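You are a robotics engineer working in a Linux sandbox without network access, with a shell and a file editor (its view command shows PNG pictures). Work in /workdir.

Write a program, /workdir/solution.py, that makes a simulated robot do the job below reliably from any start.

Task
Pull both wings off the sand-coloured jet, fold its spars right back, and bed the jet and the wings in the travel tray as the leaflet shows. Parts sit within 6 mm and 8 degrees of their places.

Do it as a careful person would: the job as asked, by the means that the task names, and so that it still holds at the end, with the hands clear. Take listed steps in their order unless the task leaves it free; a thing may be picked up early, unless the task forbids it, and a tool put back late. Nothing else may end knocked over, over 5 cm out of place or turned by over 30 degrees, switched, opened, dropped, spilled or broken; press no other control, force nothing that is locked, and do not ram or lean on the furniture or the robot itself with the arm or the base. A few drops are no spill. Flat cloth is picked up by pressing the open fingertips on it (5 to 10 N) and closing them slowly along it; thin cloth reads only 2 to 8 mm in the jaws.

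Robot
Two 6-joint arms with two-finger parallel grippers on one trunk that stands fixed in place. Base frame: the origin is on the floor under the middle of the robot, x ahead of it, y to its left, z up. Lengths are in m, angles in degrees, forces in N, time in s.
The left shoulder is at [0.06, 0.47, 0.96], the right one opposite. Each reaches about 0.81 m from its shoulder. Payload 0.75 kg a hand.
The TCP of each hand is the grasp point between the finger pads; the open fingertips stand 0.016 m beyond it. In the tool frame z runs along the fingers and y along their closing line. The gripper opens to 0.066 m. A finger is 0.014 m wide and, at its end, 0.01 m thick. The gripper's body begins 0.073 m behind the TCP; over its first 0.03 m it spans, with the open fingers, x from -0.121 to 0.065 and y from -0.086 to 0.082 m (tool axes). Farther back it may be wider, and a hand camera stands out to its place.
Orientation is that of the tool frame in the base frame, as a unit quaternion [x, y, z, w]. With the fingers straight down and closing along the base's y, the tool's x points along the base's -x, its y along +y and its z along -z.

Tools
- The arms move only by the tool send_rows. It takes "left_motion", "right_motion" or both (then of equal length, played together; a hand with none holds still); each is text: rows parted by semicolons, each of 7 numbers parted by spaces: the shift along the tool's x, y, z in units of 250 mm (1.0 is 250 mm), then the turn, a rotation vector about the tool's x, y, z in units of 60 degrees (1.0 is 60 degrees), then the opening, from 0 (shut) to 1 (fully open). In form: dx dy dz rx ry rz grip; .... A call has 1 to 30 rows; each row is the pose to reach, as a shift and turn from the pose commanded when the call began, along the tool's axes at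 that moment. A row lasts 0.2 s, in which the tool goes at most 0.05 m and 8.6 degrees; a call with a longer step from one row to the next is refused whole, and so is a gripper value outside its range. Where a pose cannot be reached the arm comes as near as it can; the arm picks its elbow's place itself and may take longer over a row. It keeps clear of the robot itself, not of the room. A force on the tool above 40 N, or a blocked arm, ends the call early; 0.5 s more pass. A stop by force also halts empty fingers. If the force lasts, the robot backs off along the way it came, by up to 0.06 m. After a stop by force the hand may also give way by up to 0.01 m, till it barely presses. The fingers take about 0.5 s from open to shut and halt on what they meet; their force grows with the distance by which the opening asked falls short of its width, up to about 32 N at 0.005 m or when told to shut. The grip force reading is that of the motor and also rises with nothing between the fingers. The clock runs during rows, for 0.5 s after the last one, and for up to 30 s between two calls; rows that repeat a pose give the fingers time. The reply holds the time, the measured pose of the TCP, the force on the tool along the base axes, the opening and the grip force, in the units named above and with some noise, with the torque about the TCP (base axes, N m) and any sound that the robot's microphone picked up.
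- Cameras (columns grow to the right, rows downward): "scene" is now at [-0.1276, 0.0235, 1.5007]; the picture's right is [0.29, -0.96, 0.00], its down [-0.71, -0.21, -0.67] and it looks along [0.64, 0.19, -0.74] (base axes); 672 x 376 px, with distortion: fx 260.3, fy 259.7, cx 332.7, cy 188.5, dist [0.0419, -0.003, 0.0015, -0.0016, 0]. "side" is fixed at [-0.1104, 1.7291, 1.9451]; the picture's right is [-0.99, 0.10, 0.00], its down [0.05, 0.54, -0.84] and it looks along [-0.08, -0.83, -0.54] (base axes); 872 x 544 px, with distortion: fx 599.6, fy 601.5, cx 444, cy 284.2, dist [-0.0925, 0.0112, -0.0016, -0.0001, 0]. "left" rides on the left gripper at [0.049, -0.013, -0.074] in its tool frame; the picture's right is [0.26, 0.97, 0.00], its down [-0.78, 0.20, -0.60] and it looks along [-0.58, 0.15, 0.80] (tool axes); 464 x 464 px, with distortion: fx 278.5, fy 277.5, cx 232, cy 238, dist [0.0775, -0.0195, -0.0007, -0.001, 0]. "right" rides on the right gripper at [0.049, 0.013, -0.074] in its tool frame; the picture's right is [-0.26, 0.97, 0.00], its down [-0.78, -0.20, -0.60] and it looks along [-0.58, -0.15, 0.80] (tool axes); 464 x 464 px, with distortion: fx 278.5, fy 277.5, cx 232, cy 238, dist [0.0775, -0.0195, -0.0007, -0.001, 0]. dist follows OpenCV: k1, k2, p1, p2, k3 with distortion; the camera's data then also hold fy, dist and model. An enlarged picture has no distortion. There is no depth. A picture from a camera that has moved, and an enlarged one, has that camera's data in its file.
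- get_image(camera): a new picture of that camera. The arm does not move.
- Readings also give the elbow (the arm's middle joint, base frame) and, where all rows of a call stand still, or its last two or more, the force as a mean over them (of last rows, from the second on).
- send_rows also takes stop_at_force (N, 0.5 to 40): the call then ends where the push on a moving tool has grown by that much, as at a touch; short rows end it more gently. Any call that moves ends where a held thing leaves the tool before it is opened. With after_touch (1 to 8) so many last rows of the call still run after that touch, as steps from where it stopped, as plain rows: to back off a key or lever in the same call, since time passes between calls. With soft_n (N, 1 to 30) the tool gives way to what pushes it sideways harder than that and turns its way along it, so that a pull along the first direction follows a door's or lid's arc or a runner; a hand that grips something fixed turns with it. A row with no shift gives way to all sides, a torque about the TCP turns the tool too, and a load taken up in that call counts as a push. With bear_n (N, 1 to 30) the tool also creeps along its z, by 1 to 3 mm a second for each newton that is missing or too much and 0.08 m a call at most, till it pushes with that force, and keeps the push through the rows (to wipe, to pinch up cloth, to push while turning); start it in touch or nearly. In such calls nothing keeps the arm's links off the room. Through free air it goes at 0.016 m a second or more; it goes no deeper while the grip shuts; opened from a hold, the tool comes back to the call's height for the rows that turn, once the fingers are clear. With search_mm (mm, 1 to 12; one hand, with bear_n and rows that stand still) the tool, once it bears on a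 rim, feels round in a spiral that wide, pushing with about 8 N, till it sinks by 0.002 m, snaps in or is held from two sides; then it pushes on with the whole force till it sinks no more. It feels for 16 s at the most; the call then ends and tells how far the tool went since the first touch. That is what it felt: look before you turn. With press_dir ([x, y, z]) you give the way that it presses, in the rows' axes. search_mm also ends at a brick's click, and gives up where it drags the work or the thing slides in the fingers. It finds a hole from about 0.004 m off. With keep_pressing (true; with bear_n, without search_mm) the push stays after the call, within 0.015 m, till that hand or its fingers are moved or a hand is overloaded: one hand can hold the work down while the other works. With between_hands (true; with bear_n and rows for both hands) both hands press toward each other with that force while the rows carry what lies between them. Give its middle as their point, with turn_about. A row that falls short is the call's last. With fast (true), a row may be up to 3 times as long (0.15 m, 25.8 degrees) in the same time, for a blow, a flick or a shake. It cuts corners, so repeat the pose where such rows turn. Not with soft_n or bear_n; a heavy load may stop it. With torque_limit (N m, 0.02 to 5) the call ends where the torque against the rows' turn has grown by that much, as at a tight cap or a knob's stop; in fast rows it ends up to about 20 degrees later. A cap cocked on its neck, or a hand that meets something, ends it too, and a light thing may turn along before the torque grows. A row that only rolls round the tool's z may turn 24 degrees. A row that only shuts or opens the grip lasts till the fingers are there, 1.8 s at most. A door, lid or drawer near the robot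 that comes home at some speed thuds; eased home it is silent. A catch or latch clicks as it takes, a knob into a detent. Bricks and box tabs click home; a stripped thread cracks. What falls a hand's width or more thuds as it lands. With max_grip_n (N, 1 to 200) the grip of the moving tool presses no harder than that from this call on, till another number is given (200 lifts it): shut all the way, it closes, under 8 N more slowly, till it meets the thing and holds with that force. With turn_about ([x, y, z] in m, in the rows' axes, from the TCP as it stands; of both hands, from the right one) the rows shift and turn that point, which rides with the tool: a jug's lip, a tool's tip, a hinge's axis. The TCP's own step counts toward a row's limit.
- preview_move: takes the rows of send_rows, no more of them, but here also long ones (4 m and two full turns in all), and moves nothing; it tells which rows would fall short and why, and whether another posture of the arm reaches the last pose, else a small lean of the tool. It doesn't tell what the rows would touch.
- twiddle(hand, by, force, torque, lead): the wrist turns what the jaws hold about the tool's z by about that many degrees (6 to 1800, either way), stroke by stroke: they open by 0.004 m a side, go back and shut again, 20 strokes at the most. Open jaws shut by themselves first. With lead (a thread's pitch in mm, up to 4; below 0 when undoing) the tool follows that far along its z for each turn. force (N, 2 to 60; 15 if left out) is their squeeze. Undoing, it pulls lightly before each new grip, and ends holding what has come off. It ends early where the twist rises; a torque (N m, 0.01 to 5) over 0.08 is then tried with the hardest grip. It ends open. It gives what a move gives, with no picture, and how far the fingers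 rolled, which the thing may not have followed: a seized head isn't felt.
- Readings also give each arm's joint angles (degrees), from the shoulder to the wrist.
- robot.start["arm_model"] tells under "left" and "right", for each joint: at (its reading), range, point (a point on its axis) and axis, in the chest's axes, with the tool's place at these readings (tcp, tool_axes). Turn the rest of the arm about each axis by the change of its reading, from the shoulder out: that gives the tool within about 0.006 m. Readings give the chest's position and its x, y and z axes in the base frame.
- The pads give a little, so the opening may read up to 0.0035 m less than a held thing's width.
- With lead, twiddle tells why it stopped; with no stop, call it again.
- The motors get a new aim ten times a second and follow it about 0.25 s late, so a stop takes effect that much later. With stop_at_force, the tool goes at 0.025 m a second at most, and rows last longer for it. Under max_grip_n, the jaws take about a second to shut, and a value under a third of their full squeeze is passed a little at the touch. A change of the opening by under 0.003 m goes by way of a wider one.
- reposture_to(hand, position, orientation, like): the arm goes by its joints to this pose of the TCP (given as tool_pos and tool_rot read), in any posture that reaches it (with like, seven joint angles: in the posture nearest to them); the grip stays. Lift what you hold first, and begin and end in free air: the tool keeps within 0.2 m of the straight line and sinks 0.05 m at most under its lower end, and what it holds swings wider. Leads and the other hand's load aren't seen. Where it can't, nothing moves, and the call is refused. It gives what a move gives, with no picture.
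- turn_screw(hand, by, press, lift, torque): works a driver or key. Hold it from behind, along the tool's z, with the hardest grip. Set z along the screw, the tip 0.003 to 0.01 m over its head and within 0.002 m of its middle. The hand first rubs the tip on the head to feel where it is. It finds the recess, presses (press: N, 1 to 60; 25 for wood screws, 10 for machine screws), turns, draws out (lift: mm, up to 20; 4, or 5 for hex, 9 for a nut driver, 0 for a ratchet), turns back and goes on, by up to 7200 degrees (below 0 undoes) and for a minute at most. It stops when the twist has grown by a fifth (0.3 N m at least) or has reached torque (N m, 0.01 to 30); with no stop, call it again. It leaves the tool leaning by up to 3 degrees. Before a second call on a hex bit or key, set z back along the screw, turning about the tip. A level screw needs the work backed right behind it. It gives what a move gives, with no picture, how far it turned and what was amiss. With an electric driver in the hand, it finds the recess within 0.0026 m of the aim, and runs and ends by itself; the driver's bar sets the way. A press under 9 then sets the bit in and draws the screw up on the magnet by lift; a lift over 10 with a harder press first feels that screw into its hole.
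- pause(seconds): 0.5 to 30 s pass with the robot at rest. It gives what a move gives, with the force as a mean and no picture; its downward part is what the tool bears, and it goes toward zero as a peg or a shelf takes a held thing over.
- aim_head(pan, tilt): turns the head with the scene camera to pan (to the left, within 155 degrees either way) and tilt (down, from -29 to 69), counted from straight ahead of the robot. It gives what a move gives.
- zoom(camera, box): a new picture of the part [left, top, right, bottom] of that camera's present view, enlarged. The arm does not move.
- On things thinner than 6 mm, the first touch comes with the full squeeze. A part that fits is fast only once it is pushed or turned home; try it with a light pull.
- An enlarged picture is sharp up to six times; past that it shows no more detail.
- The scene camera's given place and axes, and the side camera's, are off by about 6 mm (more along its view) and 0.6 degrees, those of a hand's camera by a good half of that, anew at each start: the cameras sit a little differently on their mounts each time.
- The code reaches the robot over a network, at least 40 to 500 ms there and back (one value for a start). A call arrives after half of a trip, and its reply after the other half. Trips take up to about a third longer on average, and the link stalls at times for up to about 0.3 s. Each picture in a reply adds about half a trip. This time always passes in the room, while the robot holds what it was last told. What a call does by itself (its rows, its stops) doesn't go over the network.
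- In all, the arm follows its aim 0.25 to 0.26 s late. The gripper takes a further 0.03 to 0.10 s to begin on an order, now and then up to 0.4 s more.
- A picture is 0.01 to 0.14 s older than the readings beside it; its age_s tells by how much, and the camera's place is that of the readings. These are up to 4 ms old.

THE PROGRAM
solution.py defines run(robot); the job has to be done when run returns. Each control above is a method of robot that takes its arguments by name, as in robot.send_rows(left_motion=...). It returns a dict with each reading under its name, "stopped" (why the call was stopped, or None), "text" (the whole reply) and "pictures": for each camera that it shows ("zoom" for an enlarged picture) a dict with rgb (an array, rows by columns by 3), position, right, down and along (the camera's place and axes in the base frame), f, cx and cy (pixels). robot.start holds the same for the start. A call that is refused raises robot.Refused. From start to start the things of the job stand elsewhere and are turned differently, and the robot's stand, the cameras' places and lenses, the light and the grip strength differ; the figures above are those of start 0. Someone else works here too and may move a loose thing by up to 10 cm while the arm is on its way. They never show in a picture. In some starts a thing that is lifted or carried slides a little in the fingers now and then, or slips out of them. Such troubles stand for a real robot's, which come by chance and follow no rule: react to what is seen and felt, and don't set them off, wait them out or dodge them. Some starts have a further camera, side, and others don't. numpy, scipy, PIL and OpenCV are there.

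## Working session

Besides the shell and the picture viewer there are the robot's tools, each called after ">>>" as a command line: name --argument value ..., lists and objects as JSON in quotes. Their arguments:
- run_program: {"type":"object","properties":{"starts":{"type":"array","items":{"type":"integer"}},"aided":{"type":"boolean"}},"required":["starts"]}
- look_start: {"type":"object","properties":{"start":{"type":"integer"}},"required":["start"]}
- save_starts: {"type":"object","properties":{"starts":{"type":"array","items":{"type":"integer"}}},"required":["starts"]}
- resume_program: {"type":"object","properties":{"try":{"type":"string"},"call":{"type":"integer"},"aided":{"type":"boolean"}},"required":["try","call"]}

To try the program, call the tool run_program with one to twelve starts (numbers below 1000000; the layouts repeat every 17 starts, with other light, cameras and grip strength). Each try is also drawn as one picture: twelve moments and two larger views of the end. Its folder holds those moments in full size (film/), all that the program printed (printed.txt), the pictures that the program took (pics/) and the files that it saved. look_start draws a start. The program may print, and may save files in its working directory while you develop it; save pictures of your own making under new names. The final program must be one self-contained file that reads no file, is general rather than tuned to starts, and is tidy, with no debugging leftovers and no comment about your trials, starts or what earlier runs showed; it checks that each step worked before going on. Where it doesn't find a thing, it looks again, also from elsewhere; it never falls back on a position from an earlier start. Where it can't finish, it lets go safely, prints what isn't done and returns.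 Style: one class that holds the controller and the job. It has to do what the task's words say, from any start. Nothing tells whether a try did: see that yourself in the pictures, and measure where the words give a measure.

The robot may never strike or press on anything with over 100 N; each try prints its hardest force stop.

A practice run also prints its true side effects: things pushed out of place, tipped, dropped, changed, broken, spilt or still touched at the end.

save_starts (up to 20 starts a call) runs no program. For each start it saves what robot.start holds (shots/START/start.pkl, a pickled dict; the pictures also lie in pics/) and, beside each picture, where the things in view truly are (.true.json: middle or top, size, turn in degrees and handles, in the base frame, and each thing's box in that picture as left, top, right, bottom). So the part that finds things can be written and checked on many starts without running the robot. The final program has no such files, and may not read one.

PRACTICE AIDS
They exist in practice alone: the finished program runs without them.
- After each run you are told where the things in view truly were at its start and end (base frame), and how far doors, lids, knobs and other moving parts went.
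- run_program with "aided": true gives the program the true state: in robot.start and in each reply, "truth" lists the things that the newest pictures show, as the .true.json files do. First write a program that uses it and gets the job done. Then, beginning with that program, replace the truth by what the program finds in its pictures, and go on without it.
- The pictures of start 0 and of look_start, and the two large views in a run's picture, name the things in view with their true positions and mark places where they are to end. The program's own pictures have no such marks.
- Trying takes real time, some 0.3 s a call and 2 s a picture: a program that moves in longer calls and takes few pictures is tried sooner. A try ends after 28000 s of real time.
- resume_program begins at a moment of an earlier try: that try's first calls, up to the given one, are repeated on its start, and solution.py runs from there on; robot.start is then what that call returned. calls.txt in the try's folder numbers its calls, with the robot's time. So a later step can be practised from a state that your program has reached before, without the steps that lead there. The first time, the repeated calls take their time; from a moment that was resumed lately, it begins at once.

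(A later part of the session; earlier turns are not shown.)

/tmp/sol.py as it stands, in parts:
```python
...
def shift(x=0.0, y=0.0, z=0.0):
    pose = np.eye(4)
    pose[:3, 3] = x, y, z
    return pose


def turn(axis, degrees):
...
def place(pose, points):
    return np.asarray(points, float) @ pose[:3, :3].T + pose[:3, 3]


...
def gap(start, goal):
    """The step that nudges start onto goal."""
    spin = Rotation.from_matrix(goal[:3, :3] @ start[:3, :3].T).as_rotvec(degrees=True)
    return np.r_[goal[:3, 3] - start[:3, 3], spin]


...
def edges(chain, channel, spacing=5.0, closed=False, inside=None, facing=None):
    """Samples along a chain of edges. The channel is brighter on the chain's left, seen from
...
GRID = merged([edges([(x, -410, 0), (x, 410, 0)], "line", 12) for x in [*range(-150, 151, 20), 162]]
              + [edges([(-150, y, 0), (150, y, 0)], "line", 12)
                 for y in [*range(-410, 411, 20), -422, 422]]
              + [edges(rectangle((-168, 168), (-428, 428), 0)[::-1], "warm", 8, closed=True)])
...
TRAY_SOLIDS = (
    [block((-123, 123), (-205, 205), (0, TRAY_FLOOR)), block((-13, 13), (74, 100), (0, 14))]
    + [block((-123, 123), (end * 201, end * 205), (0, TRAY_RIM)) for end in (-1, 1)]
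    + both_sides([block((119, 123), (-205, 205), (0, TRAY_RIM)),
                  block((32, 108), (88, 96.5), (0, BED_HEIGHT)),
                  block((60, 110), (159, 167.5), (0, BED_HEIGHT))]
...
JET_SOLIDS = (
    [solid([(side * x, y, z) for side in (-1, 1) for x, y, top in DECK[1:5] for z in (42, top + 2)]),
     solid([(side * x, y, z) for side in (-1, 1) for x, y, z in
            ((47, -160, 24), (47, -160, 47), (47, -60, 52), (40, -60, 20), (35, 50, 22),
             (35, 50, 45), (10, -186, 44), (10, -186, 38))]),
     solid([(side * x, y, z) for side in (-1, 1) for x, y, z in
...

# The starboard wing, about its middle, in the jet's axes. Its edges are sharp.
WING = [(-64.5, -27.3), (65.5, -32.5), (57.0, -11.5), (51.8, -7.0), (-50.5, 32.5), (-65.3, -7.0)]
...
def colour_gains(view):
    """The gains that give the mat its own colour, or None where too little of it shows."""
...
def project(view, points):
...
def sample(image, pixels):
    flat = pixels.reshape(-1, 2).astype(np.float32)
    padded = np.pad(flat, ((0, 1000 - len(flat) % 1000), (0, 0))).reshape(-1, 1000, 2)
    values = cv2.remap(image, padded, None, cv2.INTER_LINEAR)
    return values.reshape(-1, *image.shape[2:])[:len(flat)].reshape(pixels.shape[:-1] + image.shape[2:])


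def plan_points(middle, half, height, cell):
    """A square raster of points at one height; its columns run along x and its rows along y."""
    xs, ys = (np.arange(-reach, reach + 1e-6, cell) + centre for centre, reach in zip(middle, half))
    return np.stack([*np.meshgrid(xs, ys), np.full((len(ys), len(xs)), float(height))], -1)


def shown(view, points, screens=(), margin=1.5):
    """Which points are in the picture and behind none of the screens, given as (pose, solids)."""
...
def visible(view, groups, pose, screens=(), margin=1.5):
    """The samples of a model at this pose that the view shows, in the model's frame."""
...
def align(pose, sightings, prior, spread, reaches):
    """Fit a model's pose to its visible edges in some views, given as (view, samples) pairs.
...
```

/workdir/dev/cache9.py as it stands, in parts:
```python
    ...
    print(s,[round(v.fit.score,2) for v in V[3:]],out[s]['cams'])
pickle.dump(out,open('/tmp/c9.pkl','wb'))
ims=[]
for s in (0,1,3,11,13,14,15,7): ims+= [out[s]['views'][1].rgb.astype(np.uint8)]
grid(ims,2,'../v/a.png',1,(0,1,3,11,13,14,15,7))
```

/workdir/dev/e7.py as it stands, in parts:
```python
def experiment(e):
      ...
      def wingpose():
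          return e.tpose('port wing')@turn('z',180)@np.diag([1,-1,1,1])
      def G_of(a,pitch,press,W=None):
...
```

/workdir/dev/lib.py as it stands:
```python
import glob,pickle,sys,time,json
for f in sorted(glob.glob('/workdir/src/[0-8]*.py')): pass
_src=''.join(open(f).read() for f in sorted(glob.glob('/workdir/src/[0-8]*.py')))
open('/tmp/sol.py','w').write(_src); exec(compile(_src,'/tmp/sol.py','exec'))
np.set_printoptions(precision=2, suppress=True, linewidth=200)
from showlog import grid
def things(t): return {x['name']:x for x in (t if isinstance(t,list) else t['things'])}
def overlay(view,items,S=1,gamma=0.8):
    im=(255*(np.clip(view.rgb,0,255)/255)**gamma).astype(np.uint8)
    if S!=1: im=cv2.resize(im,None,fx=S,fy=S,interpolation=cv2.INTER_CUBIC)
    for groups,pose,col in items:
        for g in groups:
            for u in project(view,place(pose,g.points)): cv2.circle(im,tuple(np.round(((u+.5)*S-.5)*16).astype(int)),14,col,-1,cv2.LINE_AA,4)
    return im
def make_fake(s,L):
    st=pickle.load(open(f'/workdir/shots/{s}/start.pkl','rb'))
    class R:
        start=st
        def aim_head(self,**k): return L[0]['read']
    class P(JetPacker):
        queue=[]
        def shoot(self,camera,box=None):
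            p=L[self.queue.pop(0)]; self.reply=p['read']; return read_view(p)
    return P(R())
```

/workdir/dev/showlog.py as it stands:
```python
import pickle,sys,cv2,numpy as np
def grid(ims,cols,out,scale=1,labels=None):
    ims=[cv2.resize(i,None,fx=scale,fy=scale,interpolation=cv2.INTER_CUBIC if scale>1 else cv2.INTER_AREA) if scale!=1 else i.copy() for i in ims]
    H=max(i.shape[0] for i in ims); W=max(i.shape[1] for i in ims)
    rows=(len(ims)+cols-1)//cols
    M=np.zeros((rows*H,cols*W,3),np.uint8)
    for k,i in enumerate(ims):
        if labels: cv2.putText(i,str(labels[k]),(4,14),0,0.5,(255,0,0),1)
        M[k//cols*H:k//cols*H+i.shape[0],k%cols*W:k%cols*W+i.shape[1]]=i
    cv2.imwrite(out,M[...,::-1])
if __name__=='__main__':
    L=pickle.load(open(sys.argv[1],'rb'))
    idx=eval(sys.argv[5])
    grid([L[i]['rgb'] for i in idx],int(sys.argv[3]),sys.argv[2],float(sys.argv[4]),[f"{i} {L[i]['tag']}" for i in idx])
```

View /workdir/v/a.png

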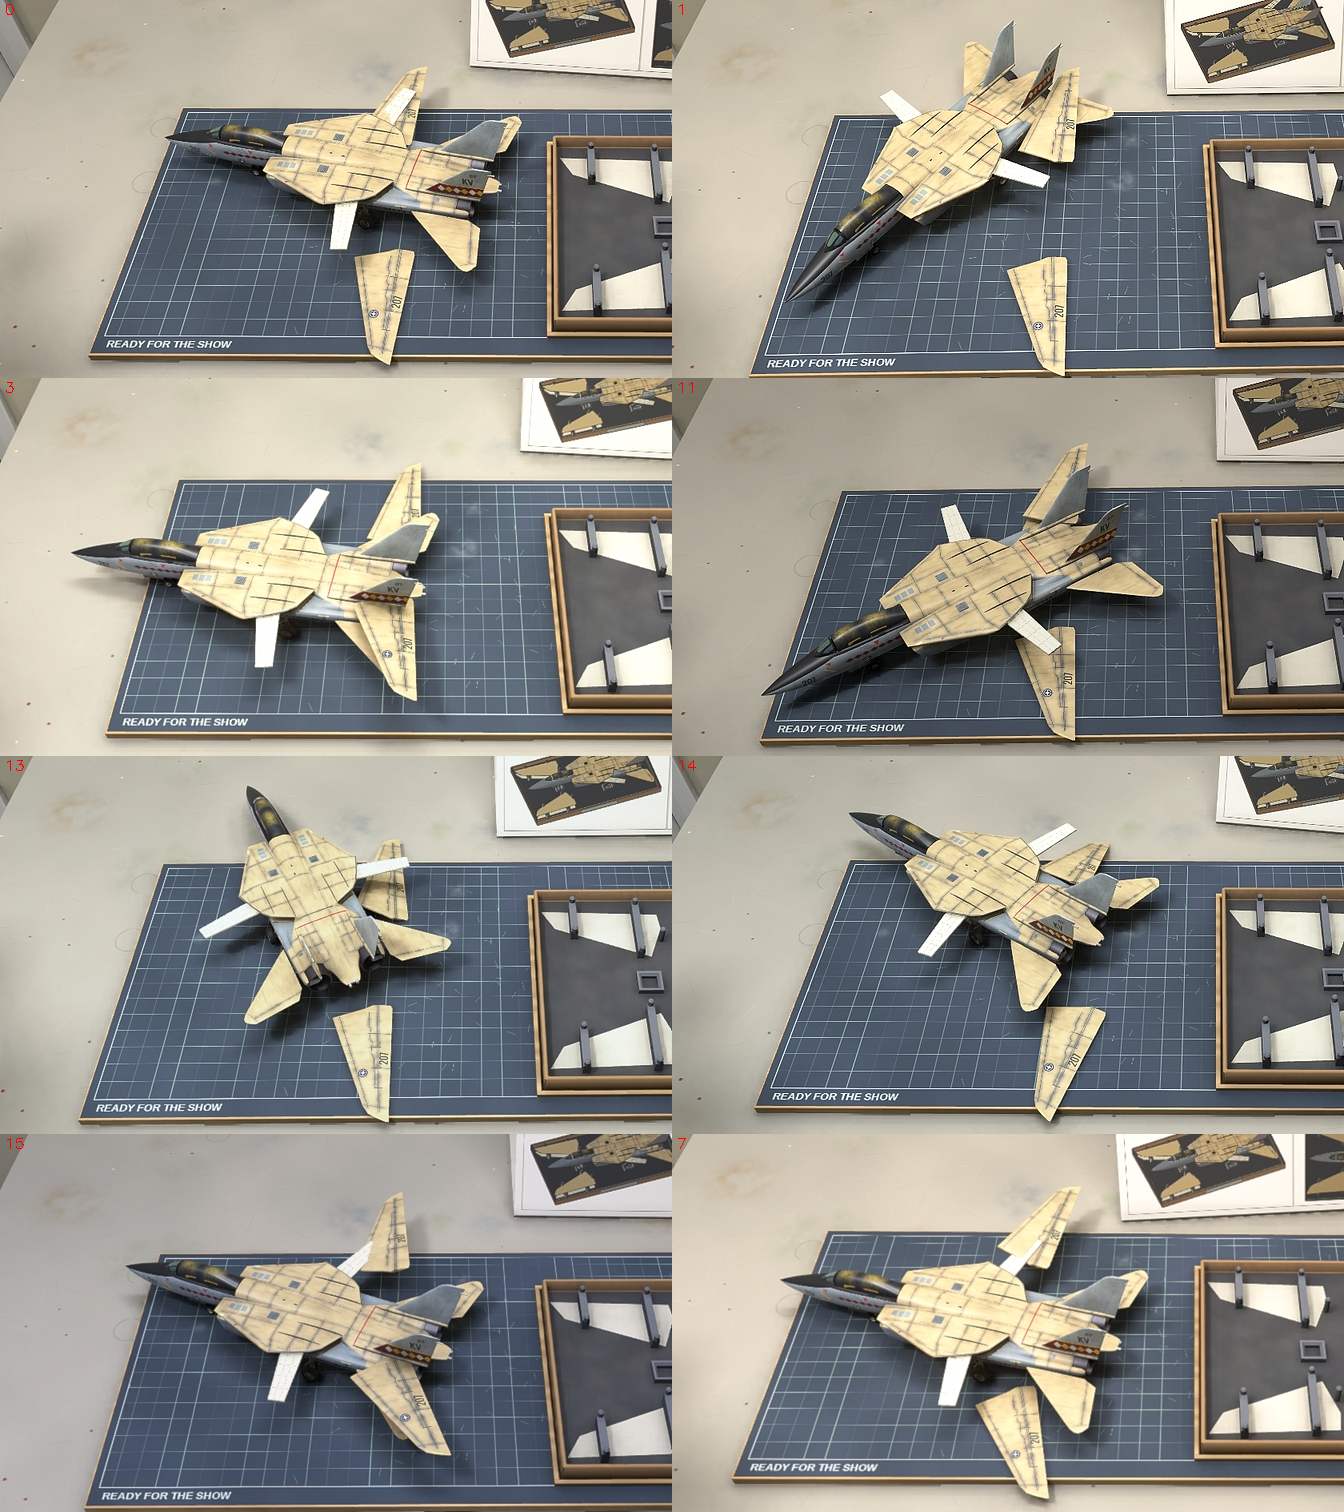

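```bash
cd /workdir/dev && cat > t20.py <<'EOF'
from lib import *
C=pickle.load(open('/tmp/c9.pkl','rb'))
def tp(c,name):
    t=[v for k,v in c['truth'].items() if name in k][0]; p=np.array(t['centre'])*1e3-c['B']
    if name=='jet': p[2]-=50
    return shift(*p)@turn('z',t['yaw']+90),t['tilt']
ims=[]
for name,side,S in(('port wing',-1,(0,1,5,13)),('starboard wing',1,(12,5,2,9))):
    for s in S:
        c=C[s]; W,t=tp(c,name)
        E=[edges([(side*x,y,0) for x,y in WING],'warm',4,closed=True,inside=(0,-10,0))]
        f=align(W,[(v,visible(v,E,W)) for v in c['views'][1:]],W,np.diag([4,4,.2,.1,.1,2.]),(3,2,1.5))
        best=max(c['views'],key=lambda v: shown(v,place(W,E[0].points)).mean()**4*cv2.contourArea(project(v,place(W,[(side*x,y,0) for x,y in WING])).astype(np.float32)))
        P=plan_points((0,0),(80,42),1.5,0.25)[::-1]
        im=sample(best.rgb,project(best,place(f.pose,P))).astype(np.uint8).copy()
        for x in range(-60,61,20): cv2.line(im,(320+4*x,0),(320+4*x,12),(255,0,0),1)
        for y in range(-40,41,10): cv2.line(im,(0,168-4*y),(12,168-4*y),(255,0,0),1)
        cv2.polylines(im,[np.array([(320+4*side*x,168-4*y) for x,y in WING],np.int32)],True,(255,0,255),1)
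        ims.append(im); print(name,s,f.score,gap(W,f.pose))
grid(ims,2,'../v/a.png')
EOF
python3 t20.py
```

```text
port wing 0 0.8056735792964234 [ 0.85  0.46  0.11  0.02 -0.09 -0.05]
port wing 1 0.697436165266389 [ 0.91  0.8   0.19 -0.01 -0.06  0.58]
port wing 5 0.799720635267379 [ 0.81  1.28  0.08  0.   -0.07 -0.04]
port wing 13 0.7973888856578363 [ 0.56  0.85  0.11  0.   -0.08 -0.28]
starboard wing 12 0.6386356275014499 [ 0.78 -0.55  0.07  0.03 -0.01 -0.19]
starboard wing 5 0.49740022915471827 [ 2.34 -0.02  0.01  0.04  0.07 -1.9 ]
starboard wing 2 0.6780553476942777 [ 1.07 -0.2   0.06 -0.    0.    0.13]
starboard wing 9 0.5512884581583277 [ 1.17  2.46  0.11  0.02 -0.02 -0.01]
```

View /workdir/v/a.png

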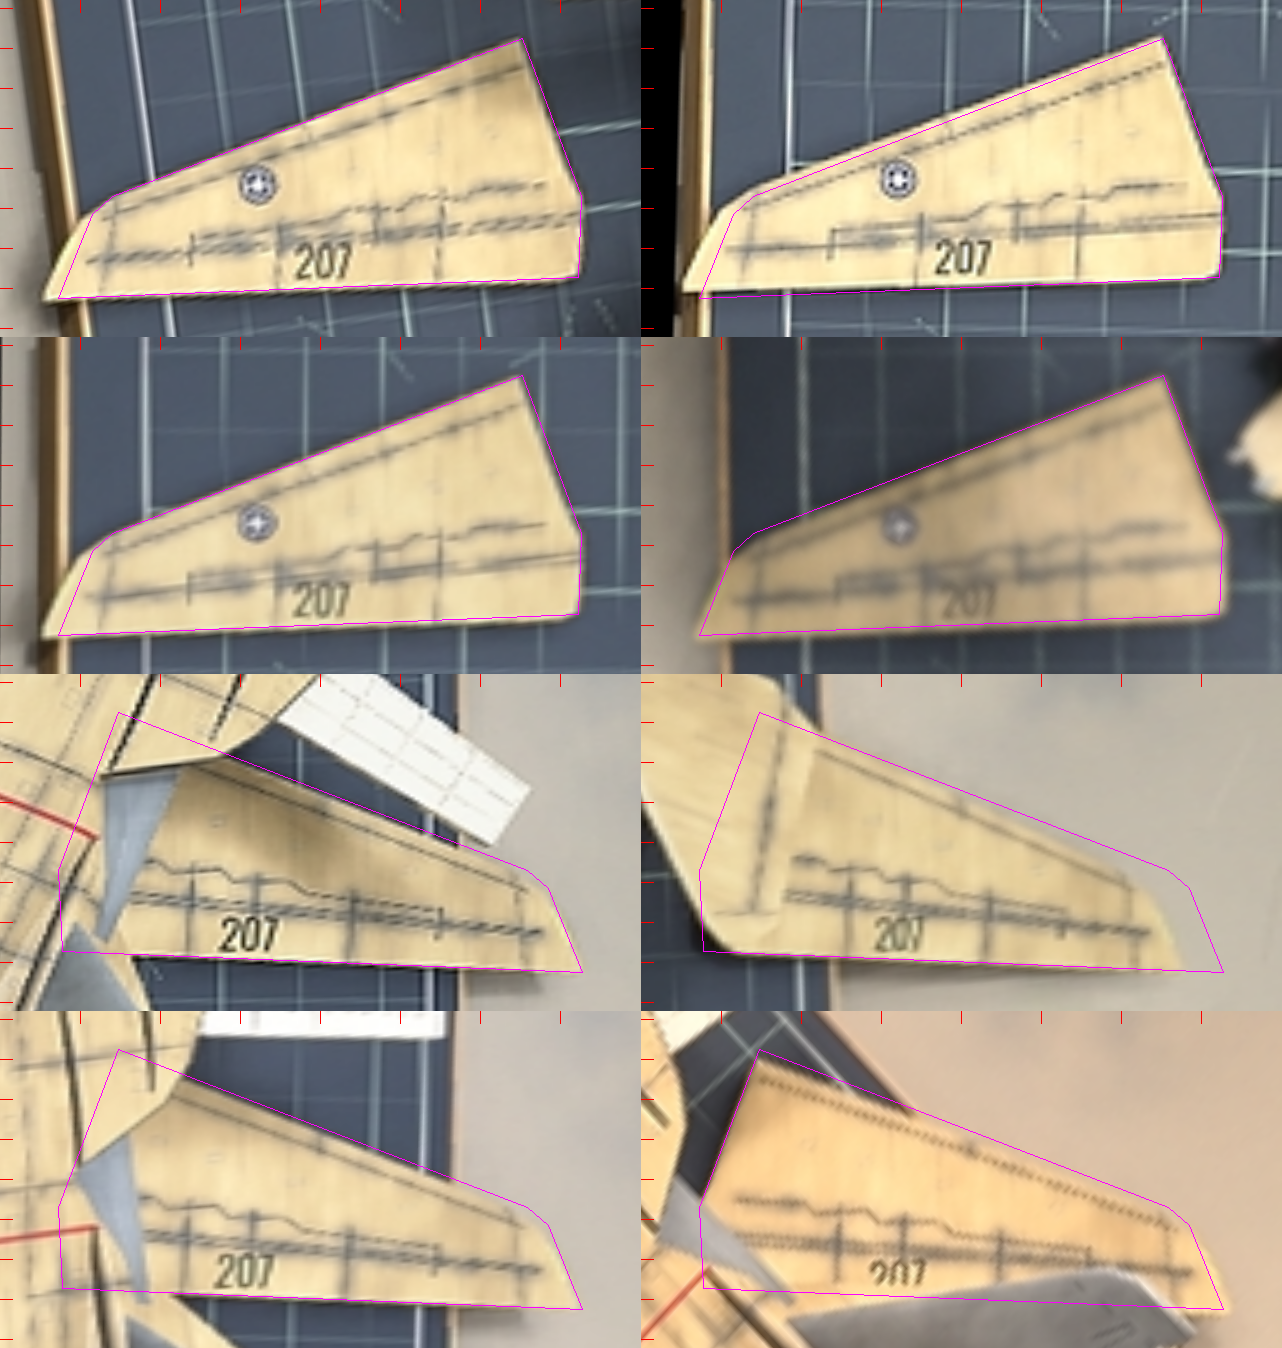

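```bash
cd /workdir/dev && cat > t21.py <<'EOF'
from lib import *
C=pickle.load(open('/tmp/c9.pkl','rb'))
def tp(c,name):
    t=[v for k,v in c['truth'].items() if name in k][0]; p=np.array(t['centre'])*1e3-c['B']
    if name=='jet': p[2]-=50
    return shift(*p)@turn('z',t['yaw']+90),t['tilt']
for s,c in C.items():
    J,_=tp(c,'jet'); o=f'{s:2d}'
    for v in c['views'][:3]:
        g=visible(v,GRID,np.eye(4),[(J,JET_SOLIDS),(shift(-20,-215),TRAY_SOLIDS)])
        f=align(np.eye(4),[(v,g)],np.eye(4),np.diag([9,9,9,1,1,1.]),(3,2,1.5)); o+=f' | {f.score:.2f} {gap(np.eye(4),f.pose)}'
    print(o)
for s,c in C.items():
    J,_=tp(c,'jet'); o=f'{s:2d}'
    for v in c['views'][1:2]+c['views'][3:5]:
        def med(P):
            P=P.reshape(-1,3); P=P[shown(v,P)]
            return np.percentile(-sample(v.blueness,project(v,P)),[10,50,90])*100 if len(P)>10 else None
        o+=f' | deck {med(place(J,plan_points((0,-20),(35,40),53,3)))} table {med(plan_points((260,330),(50,120),-10,6))} mat {med(plan_points((-60,60),(80,40),0,6))}'
    print(o)
EOF
python3 t21.py
```

```text
 0 | 0.56 [ 0.06 -0.05  0.15  0.   -0.04  0.03] | 0.69 [ 0.6   0.01 -0.44 -0.03 -0.07  0.02] | 0.75 [ 0.85 -0.11 -0.68 -0.04 -0.04  0.02]
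 1 | 0.53 [-1.8   0.06  2.51 -0.19  0.24 -0.1 ] | 0.67 [-2.21 -0.15  3.14 -0.26  0.57 -0.09] | 0.72 [-2.23 -0.39  3.2  -0.31  0.62 -0.09]
 2 | 0.48 [ 0.04  0.03  0.21 -0.06 -0.03 -0.01] | 0.65 [ 0.38  0.14 -0.45 -0.08 -0.06 -0.01] | 0.71 [ 0.72 -0.   -0.7  -0.09 -0.01 -0.  ]
 3 | 0.53 [-0.76 -0.1   1.18  0.1   0.07  0.09] | 0.71 [-0.22 -0.2   0.44  0.17  0.06  0.14] | 0.77 [-0.04 -0.32  0.41  0.13  0.06  0.13]
 5 | 0.53 [-0.86 -0.12  1.22 -0.12  0.07 -0.05] | 0.68 [-0.74 -0.37  0.64 -0.12  0.02 -0.06] | 0.74 [-0.4  -0.38  0.5  -0.14  0.1  -0.04]
 7 | 0.49 [ 0.16 -0.03 -0.03  0.   -0.01  0.02] | 0.66 [ 0.58 -0.06 -0.52 -0.04 -0.12  0.01] | 0.71 [ 1.02 -0.05 -0.94 -0.04 -0.11  0.01]
 9 | 0.50 [-0.   -0.07  0.02  0.03  0.04  0.03] | 0.67 [ 0.62 -0.02 -0.5   0.04 -0.24  0.04] | 0.74 [ 1.03 -0.18 -0.75  0.01 -0.19  0.05]
11 | 0.52 [-1.78 -0.07  2.32 -0.18  0.17 -0.1 ] | 0.68 [-1.71 -0.44  2.36 -0.23  0.34 -0.11] | 0.75 [-1.81 -0.64  2.5  -0.26  0.38 -0.12]
12 | 0.55 [ 0.02 -0.15  0.23 -0.01 -0.05  0.01] | 0.70 [ 0.74 -0.26 -0.94 -0.04  0.02  0.01] | 0.74 [ 0.81 -0.32 -0.94 -0.06  0.04  0.01]
13 | 0.55 [-1.27 -0.23  2.01 -0.19  0.07 -0.09] | 0.70 [-0.88 -0.34  1.14 -0.22  0.22 -0.08] | 0.75 [-0.84 -0.43  1.04 -0.23  0.23 -0.08]
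14 | 0.58 [ 0.06 -0.06  0.12 -0.   -0.04  0.02] | 0.71 [ 0.76 -0.03 -0.63 -0.03 -0.    0.03] | 0.76 [ 1.02 -0.18 -0.99 -0.03  0.06  0.05]
15 | 0.55 [-0.45 -0.14  0.8  -0.    0.03  0.03] | 0.69 [-0.13 -0.34 -0.   -0.01  0.03  0.02] | 0.74 [ 0.02 -0.45 -0.26 -0.    0.06  0.03]
 0 | deck [ 8.59 10.37 11.29] table [3.61 3.91 4.08] mat [-8.06 -7.11  9.87] | deck [ 7.03  8.66 10.12] table [3.05 3.7  3.84] mat [-8.57 -7.93 -0.11] | deck [ 7.71  8.95 10.16] table None mat [-7.49 -0.88 10.42]
 1 | deck [ 8.46  9.94 11.08] table [ 3.14  3.81 10.72] mat [-8.51 -8.2  -7.64] | deck [4.19 6.   7.46] table [2.34 2.59 7.63] mat [-9.55 -9.15 -8.31] | deck None table None mat [-8.89 -8.43 -7.73]
 2 | deck [ 8.42 10.18 11.04] table [3.47 3.76 3.94] mat [-8.37 -6.98 10.49]
 3 | deck [5.13 7.44 8.61] table [3.14 3.37 3.52] mat [-8.62 -8.23 -7.34] | deck [3.78 5.88 7.5 ] table [2.56 2.94 3.11] mat [-8.96 -8.39 -7.68] | deck None table [2.7  3.01 3.16] mat [-8.97 -8.58 -7.75]
 5 | deck [ 8.91 10.19 11.12] table [2.67 3.88 4.9 ] mat [-8.73 -8.31 -7.35] | deck [5.78 8.13 9.53] table [2.28 3.21 3.41] mat [-9.36 -8.95 -8.25] | deck [7.06 8.33 9.08] table None mat [-8.76 -8.34 -7.78]
 7 | deck [6.02 8.17 9.3 ] table [3.19 3.46 3.6 ] mat [-8.41 -7.47 -0.99] | deck [5.17 7.19 8.94] table [3.08 3.51 3.64] mat [-8.69 -7.87  8.34] | deck [6.36 7.7  8.94] table [2.26 2.43 2.79] mat [-7.91 -6.41 10.32]
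 9 | deck [ 7.17  9.37 10.38] table [3.19 3.5  3.67] mat [-8.47 -8.03 -7.21]
11 | deck [ 9.35 10.93 12.01] table [3.7  3.96 4.14] mat [-8.57 -8.06 -3.11] | deck None table [3.11 3.5  8.61] mat [-8.21 -7.28 -5.61] | deck None table None mat None
12 | deck [ 8.85 10.46 11.42] table [3.87 4.14 4.31] mat [-8.55 -8.17 -7.36] | deck [ 7.99  9.24 10.42] table [3.33 3.97 4.18] mat [-8.91 -8.33 -7.72] | deck [8.66 9.15 9.91] table None mat [-8.12 -7.46 -0.81]
13 | deck [ 8.76  9.89 10.68] table [3.34 4.01 6.79] mat [-8.54 -8.08 -7.23] | deck [8.16 9.17 9.93] table [2.72 3.76 6.07] mat [-8.81 -8.3  -7.48] | deck None table None mat [-7.97 -7.49 -6.67]
14 | deck [ 9.34 10.78 11.56] table [1.81 3.96 8.29] mat [-8.45 -8.12 -7.35] | deck [ 7.91  9.2  10.23] table [3.17 3.71 3.87] mat [-8.85 -8.39 -7.62] | deck None table None mat [-8.16 -7.71 -7.13]
15 | deck [ 9.58 11.22 12.16] table [4.01 4.32 4.5 ] mat [-8.43 -7.93 -6.82] | deck [ 9.86 10.49 11.15] table [3.72 3.91 9.22] mat [-8.55 -8.02 -7.05] | deck None table None mat [-9.03 -8.51 -7.8 ]
```

```bash
cd /workdir/dev && cat > t22.py <<'EOF'
from lib import *
C=pickle.load(open('/tmp/c9.pkl','rb'))
def tp(c,name):
    t=[v for k,v in c['truth'].items() if name in k][0]; p=np.array(t['centre'])*1e3-c['B']
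    if name=='jet': p[2]-=50
    return shift(*p)@turn('z',t['yaw']+90),t['tilt']
np.set_printoptions(precision=0)
for s,c in C.items():
    J,_=tp(c,'jet'); o=f'{s:2d}'; W,_=tp(c,'port wing')
    for v in c['views'][1:2]+c['views'][3:4]:
        rgb=v.rgb*colour_gains(v) if colour_gains(v) is not None else v.rgb; r,g,b=cv2.split(rgb.astype(np.float32)); Y=cv2.GaussianBlur((g-b)/(g+b+20),(0,0),1.5)
        def med(P,im=Y*100):
            P=P.reshape(-1,3); P=P[shown(v,P)]
            return np.percentile(sample(im,project(v,P)),[10,50,90],axis=0) if len(P)>10 else np.zeros(3)
        D=place(J,plan_points((0,-20),(35,40),53,3))
        o+=f' | deck {med(D)} {med(D,v.rgb)[1]} wing {med(place(W,plan_points((10,-8),(35,15),2,3)))} table {med(plan_points((260,330),(50,120),-10,6))}'
    print(o)
EOF
python3 t22.py
```

```text
 0 | deck [ 9. 11. 12.] [239. 216. 166.] wing [ 6. 10. 12.] table [4. 4. 4.] | deck [ 8.  9. 11.] [247. 225. 182.] wing [ 6.  8. 10.] table [3. 3. 4.]
 1 | deck [10. 11. 12.] [247. 225. 171.] wing [ 6.  9. 11.] table [ 3.  4. 12.] | deck [ 6.  8. 10.] [254. 245. 194.] wing [5. 7. 9.] table [ 2.  3. 10.]
 2 | deck [ 9. 11. 12.] [233. 211. 169.] wing [ 7. 10. 13.] table [4. 4. 4.]
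 3 | deck [ 7.  9. 10.] [253. 240. 191.] wing [ 7. 10. 12.] table [3. 3. 4.] | deck [4. 6. 8.] [234. 232. 198.] wing [ 5.  8. 11.] table [2. 2. 2.]
 5 | deck [10. 11. 12.] [227. 207. 161.] wing [ 6. 10. 11.] table [3. 4. 5.] | deck [ 7.  9. 10.] [246. 223. 179.] wing [ 6.  8. 10.] table [2. 3. 3.]
 7 | deck [ 8. 10. 11.] [252. 233. 184.] wing [ 6.  9. 11.] table [3. 4. 4.] | deck [ 6.  8. 10.] [228. 212. 173.] wing [ 7.  9. 11.] table [3. 4. 4.]
 9 | deck [ 9. 11. 12.] [250. 210. 154.] wing [ 6. 10. 12.] table [3. 4. 4.]
11 | deck [10. 12. 13.] [209. 188. 145.] wing [ 5. 10. 13.] table [4. 4. 4.] | deck [0. 0. 0.] 0.0 wing [0. 0. 0.] table [3. 3. 9.]
12 | deck [10. 11. 13.] [225. 207. 165.] wing [-5. -1. -1.] table [4. 4. 4.] | deck [ 8. 10. 11.] [211. 193. 159.] wing [-4. -1. -1.] table [3. 4. 4.]
13 | deck [10. 11. 12.] [230. 217. 173.] wing [ 6.  9. 10.] table [3. 4. 7.] | deck [ 9. 10. 11.] [240. 219. 173.] wing [ 6.  9. 11.] table [3. 4. 6.]
14 | deck [10. 12. 13.] [229. 212. 166.] wing [ 6.  9. 12.] table [2. 4. 9.] | deck [ 9. 10. 11.] [226. 201. 156.] wing [ 6.  9. 11.] table [3. 3. 4.]
15 | deck [10. 12. 13.] [212. 194. 160.] wing [ 7. 11. 13.] table [4. 4. 4.] | deck [10. 11. 12.] [234. 220. 185.] wing [0. 0. 0.] table [3. 4. 9.]
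```

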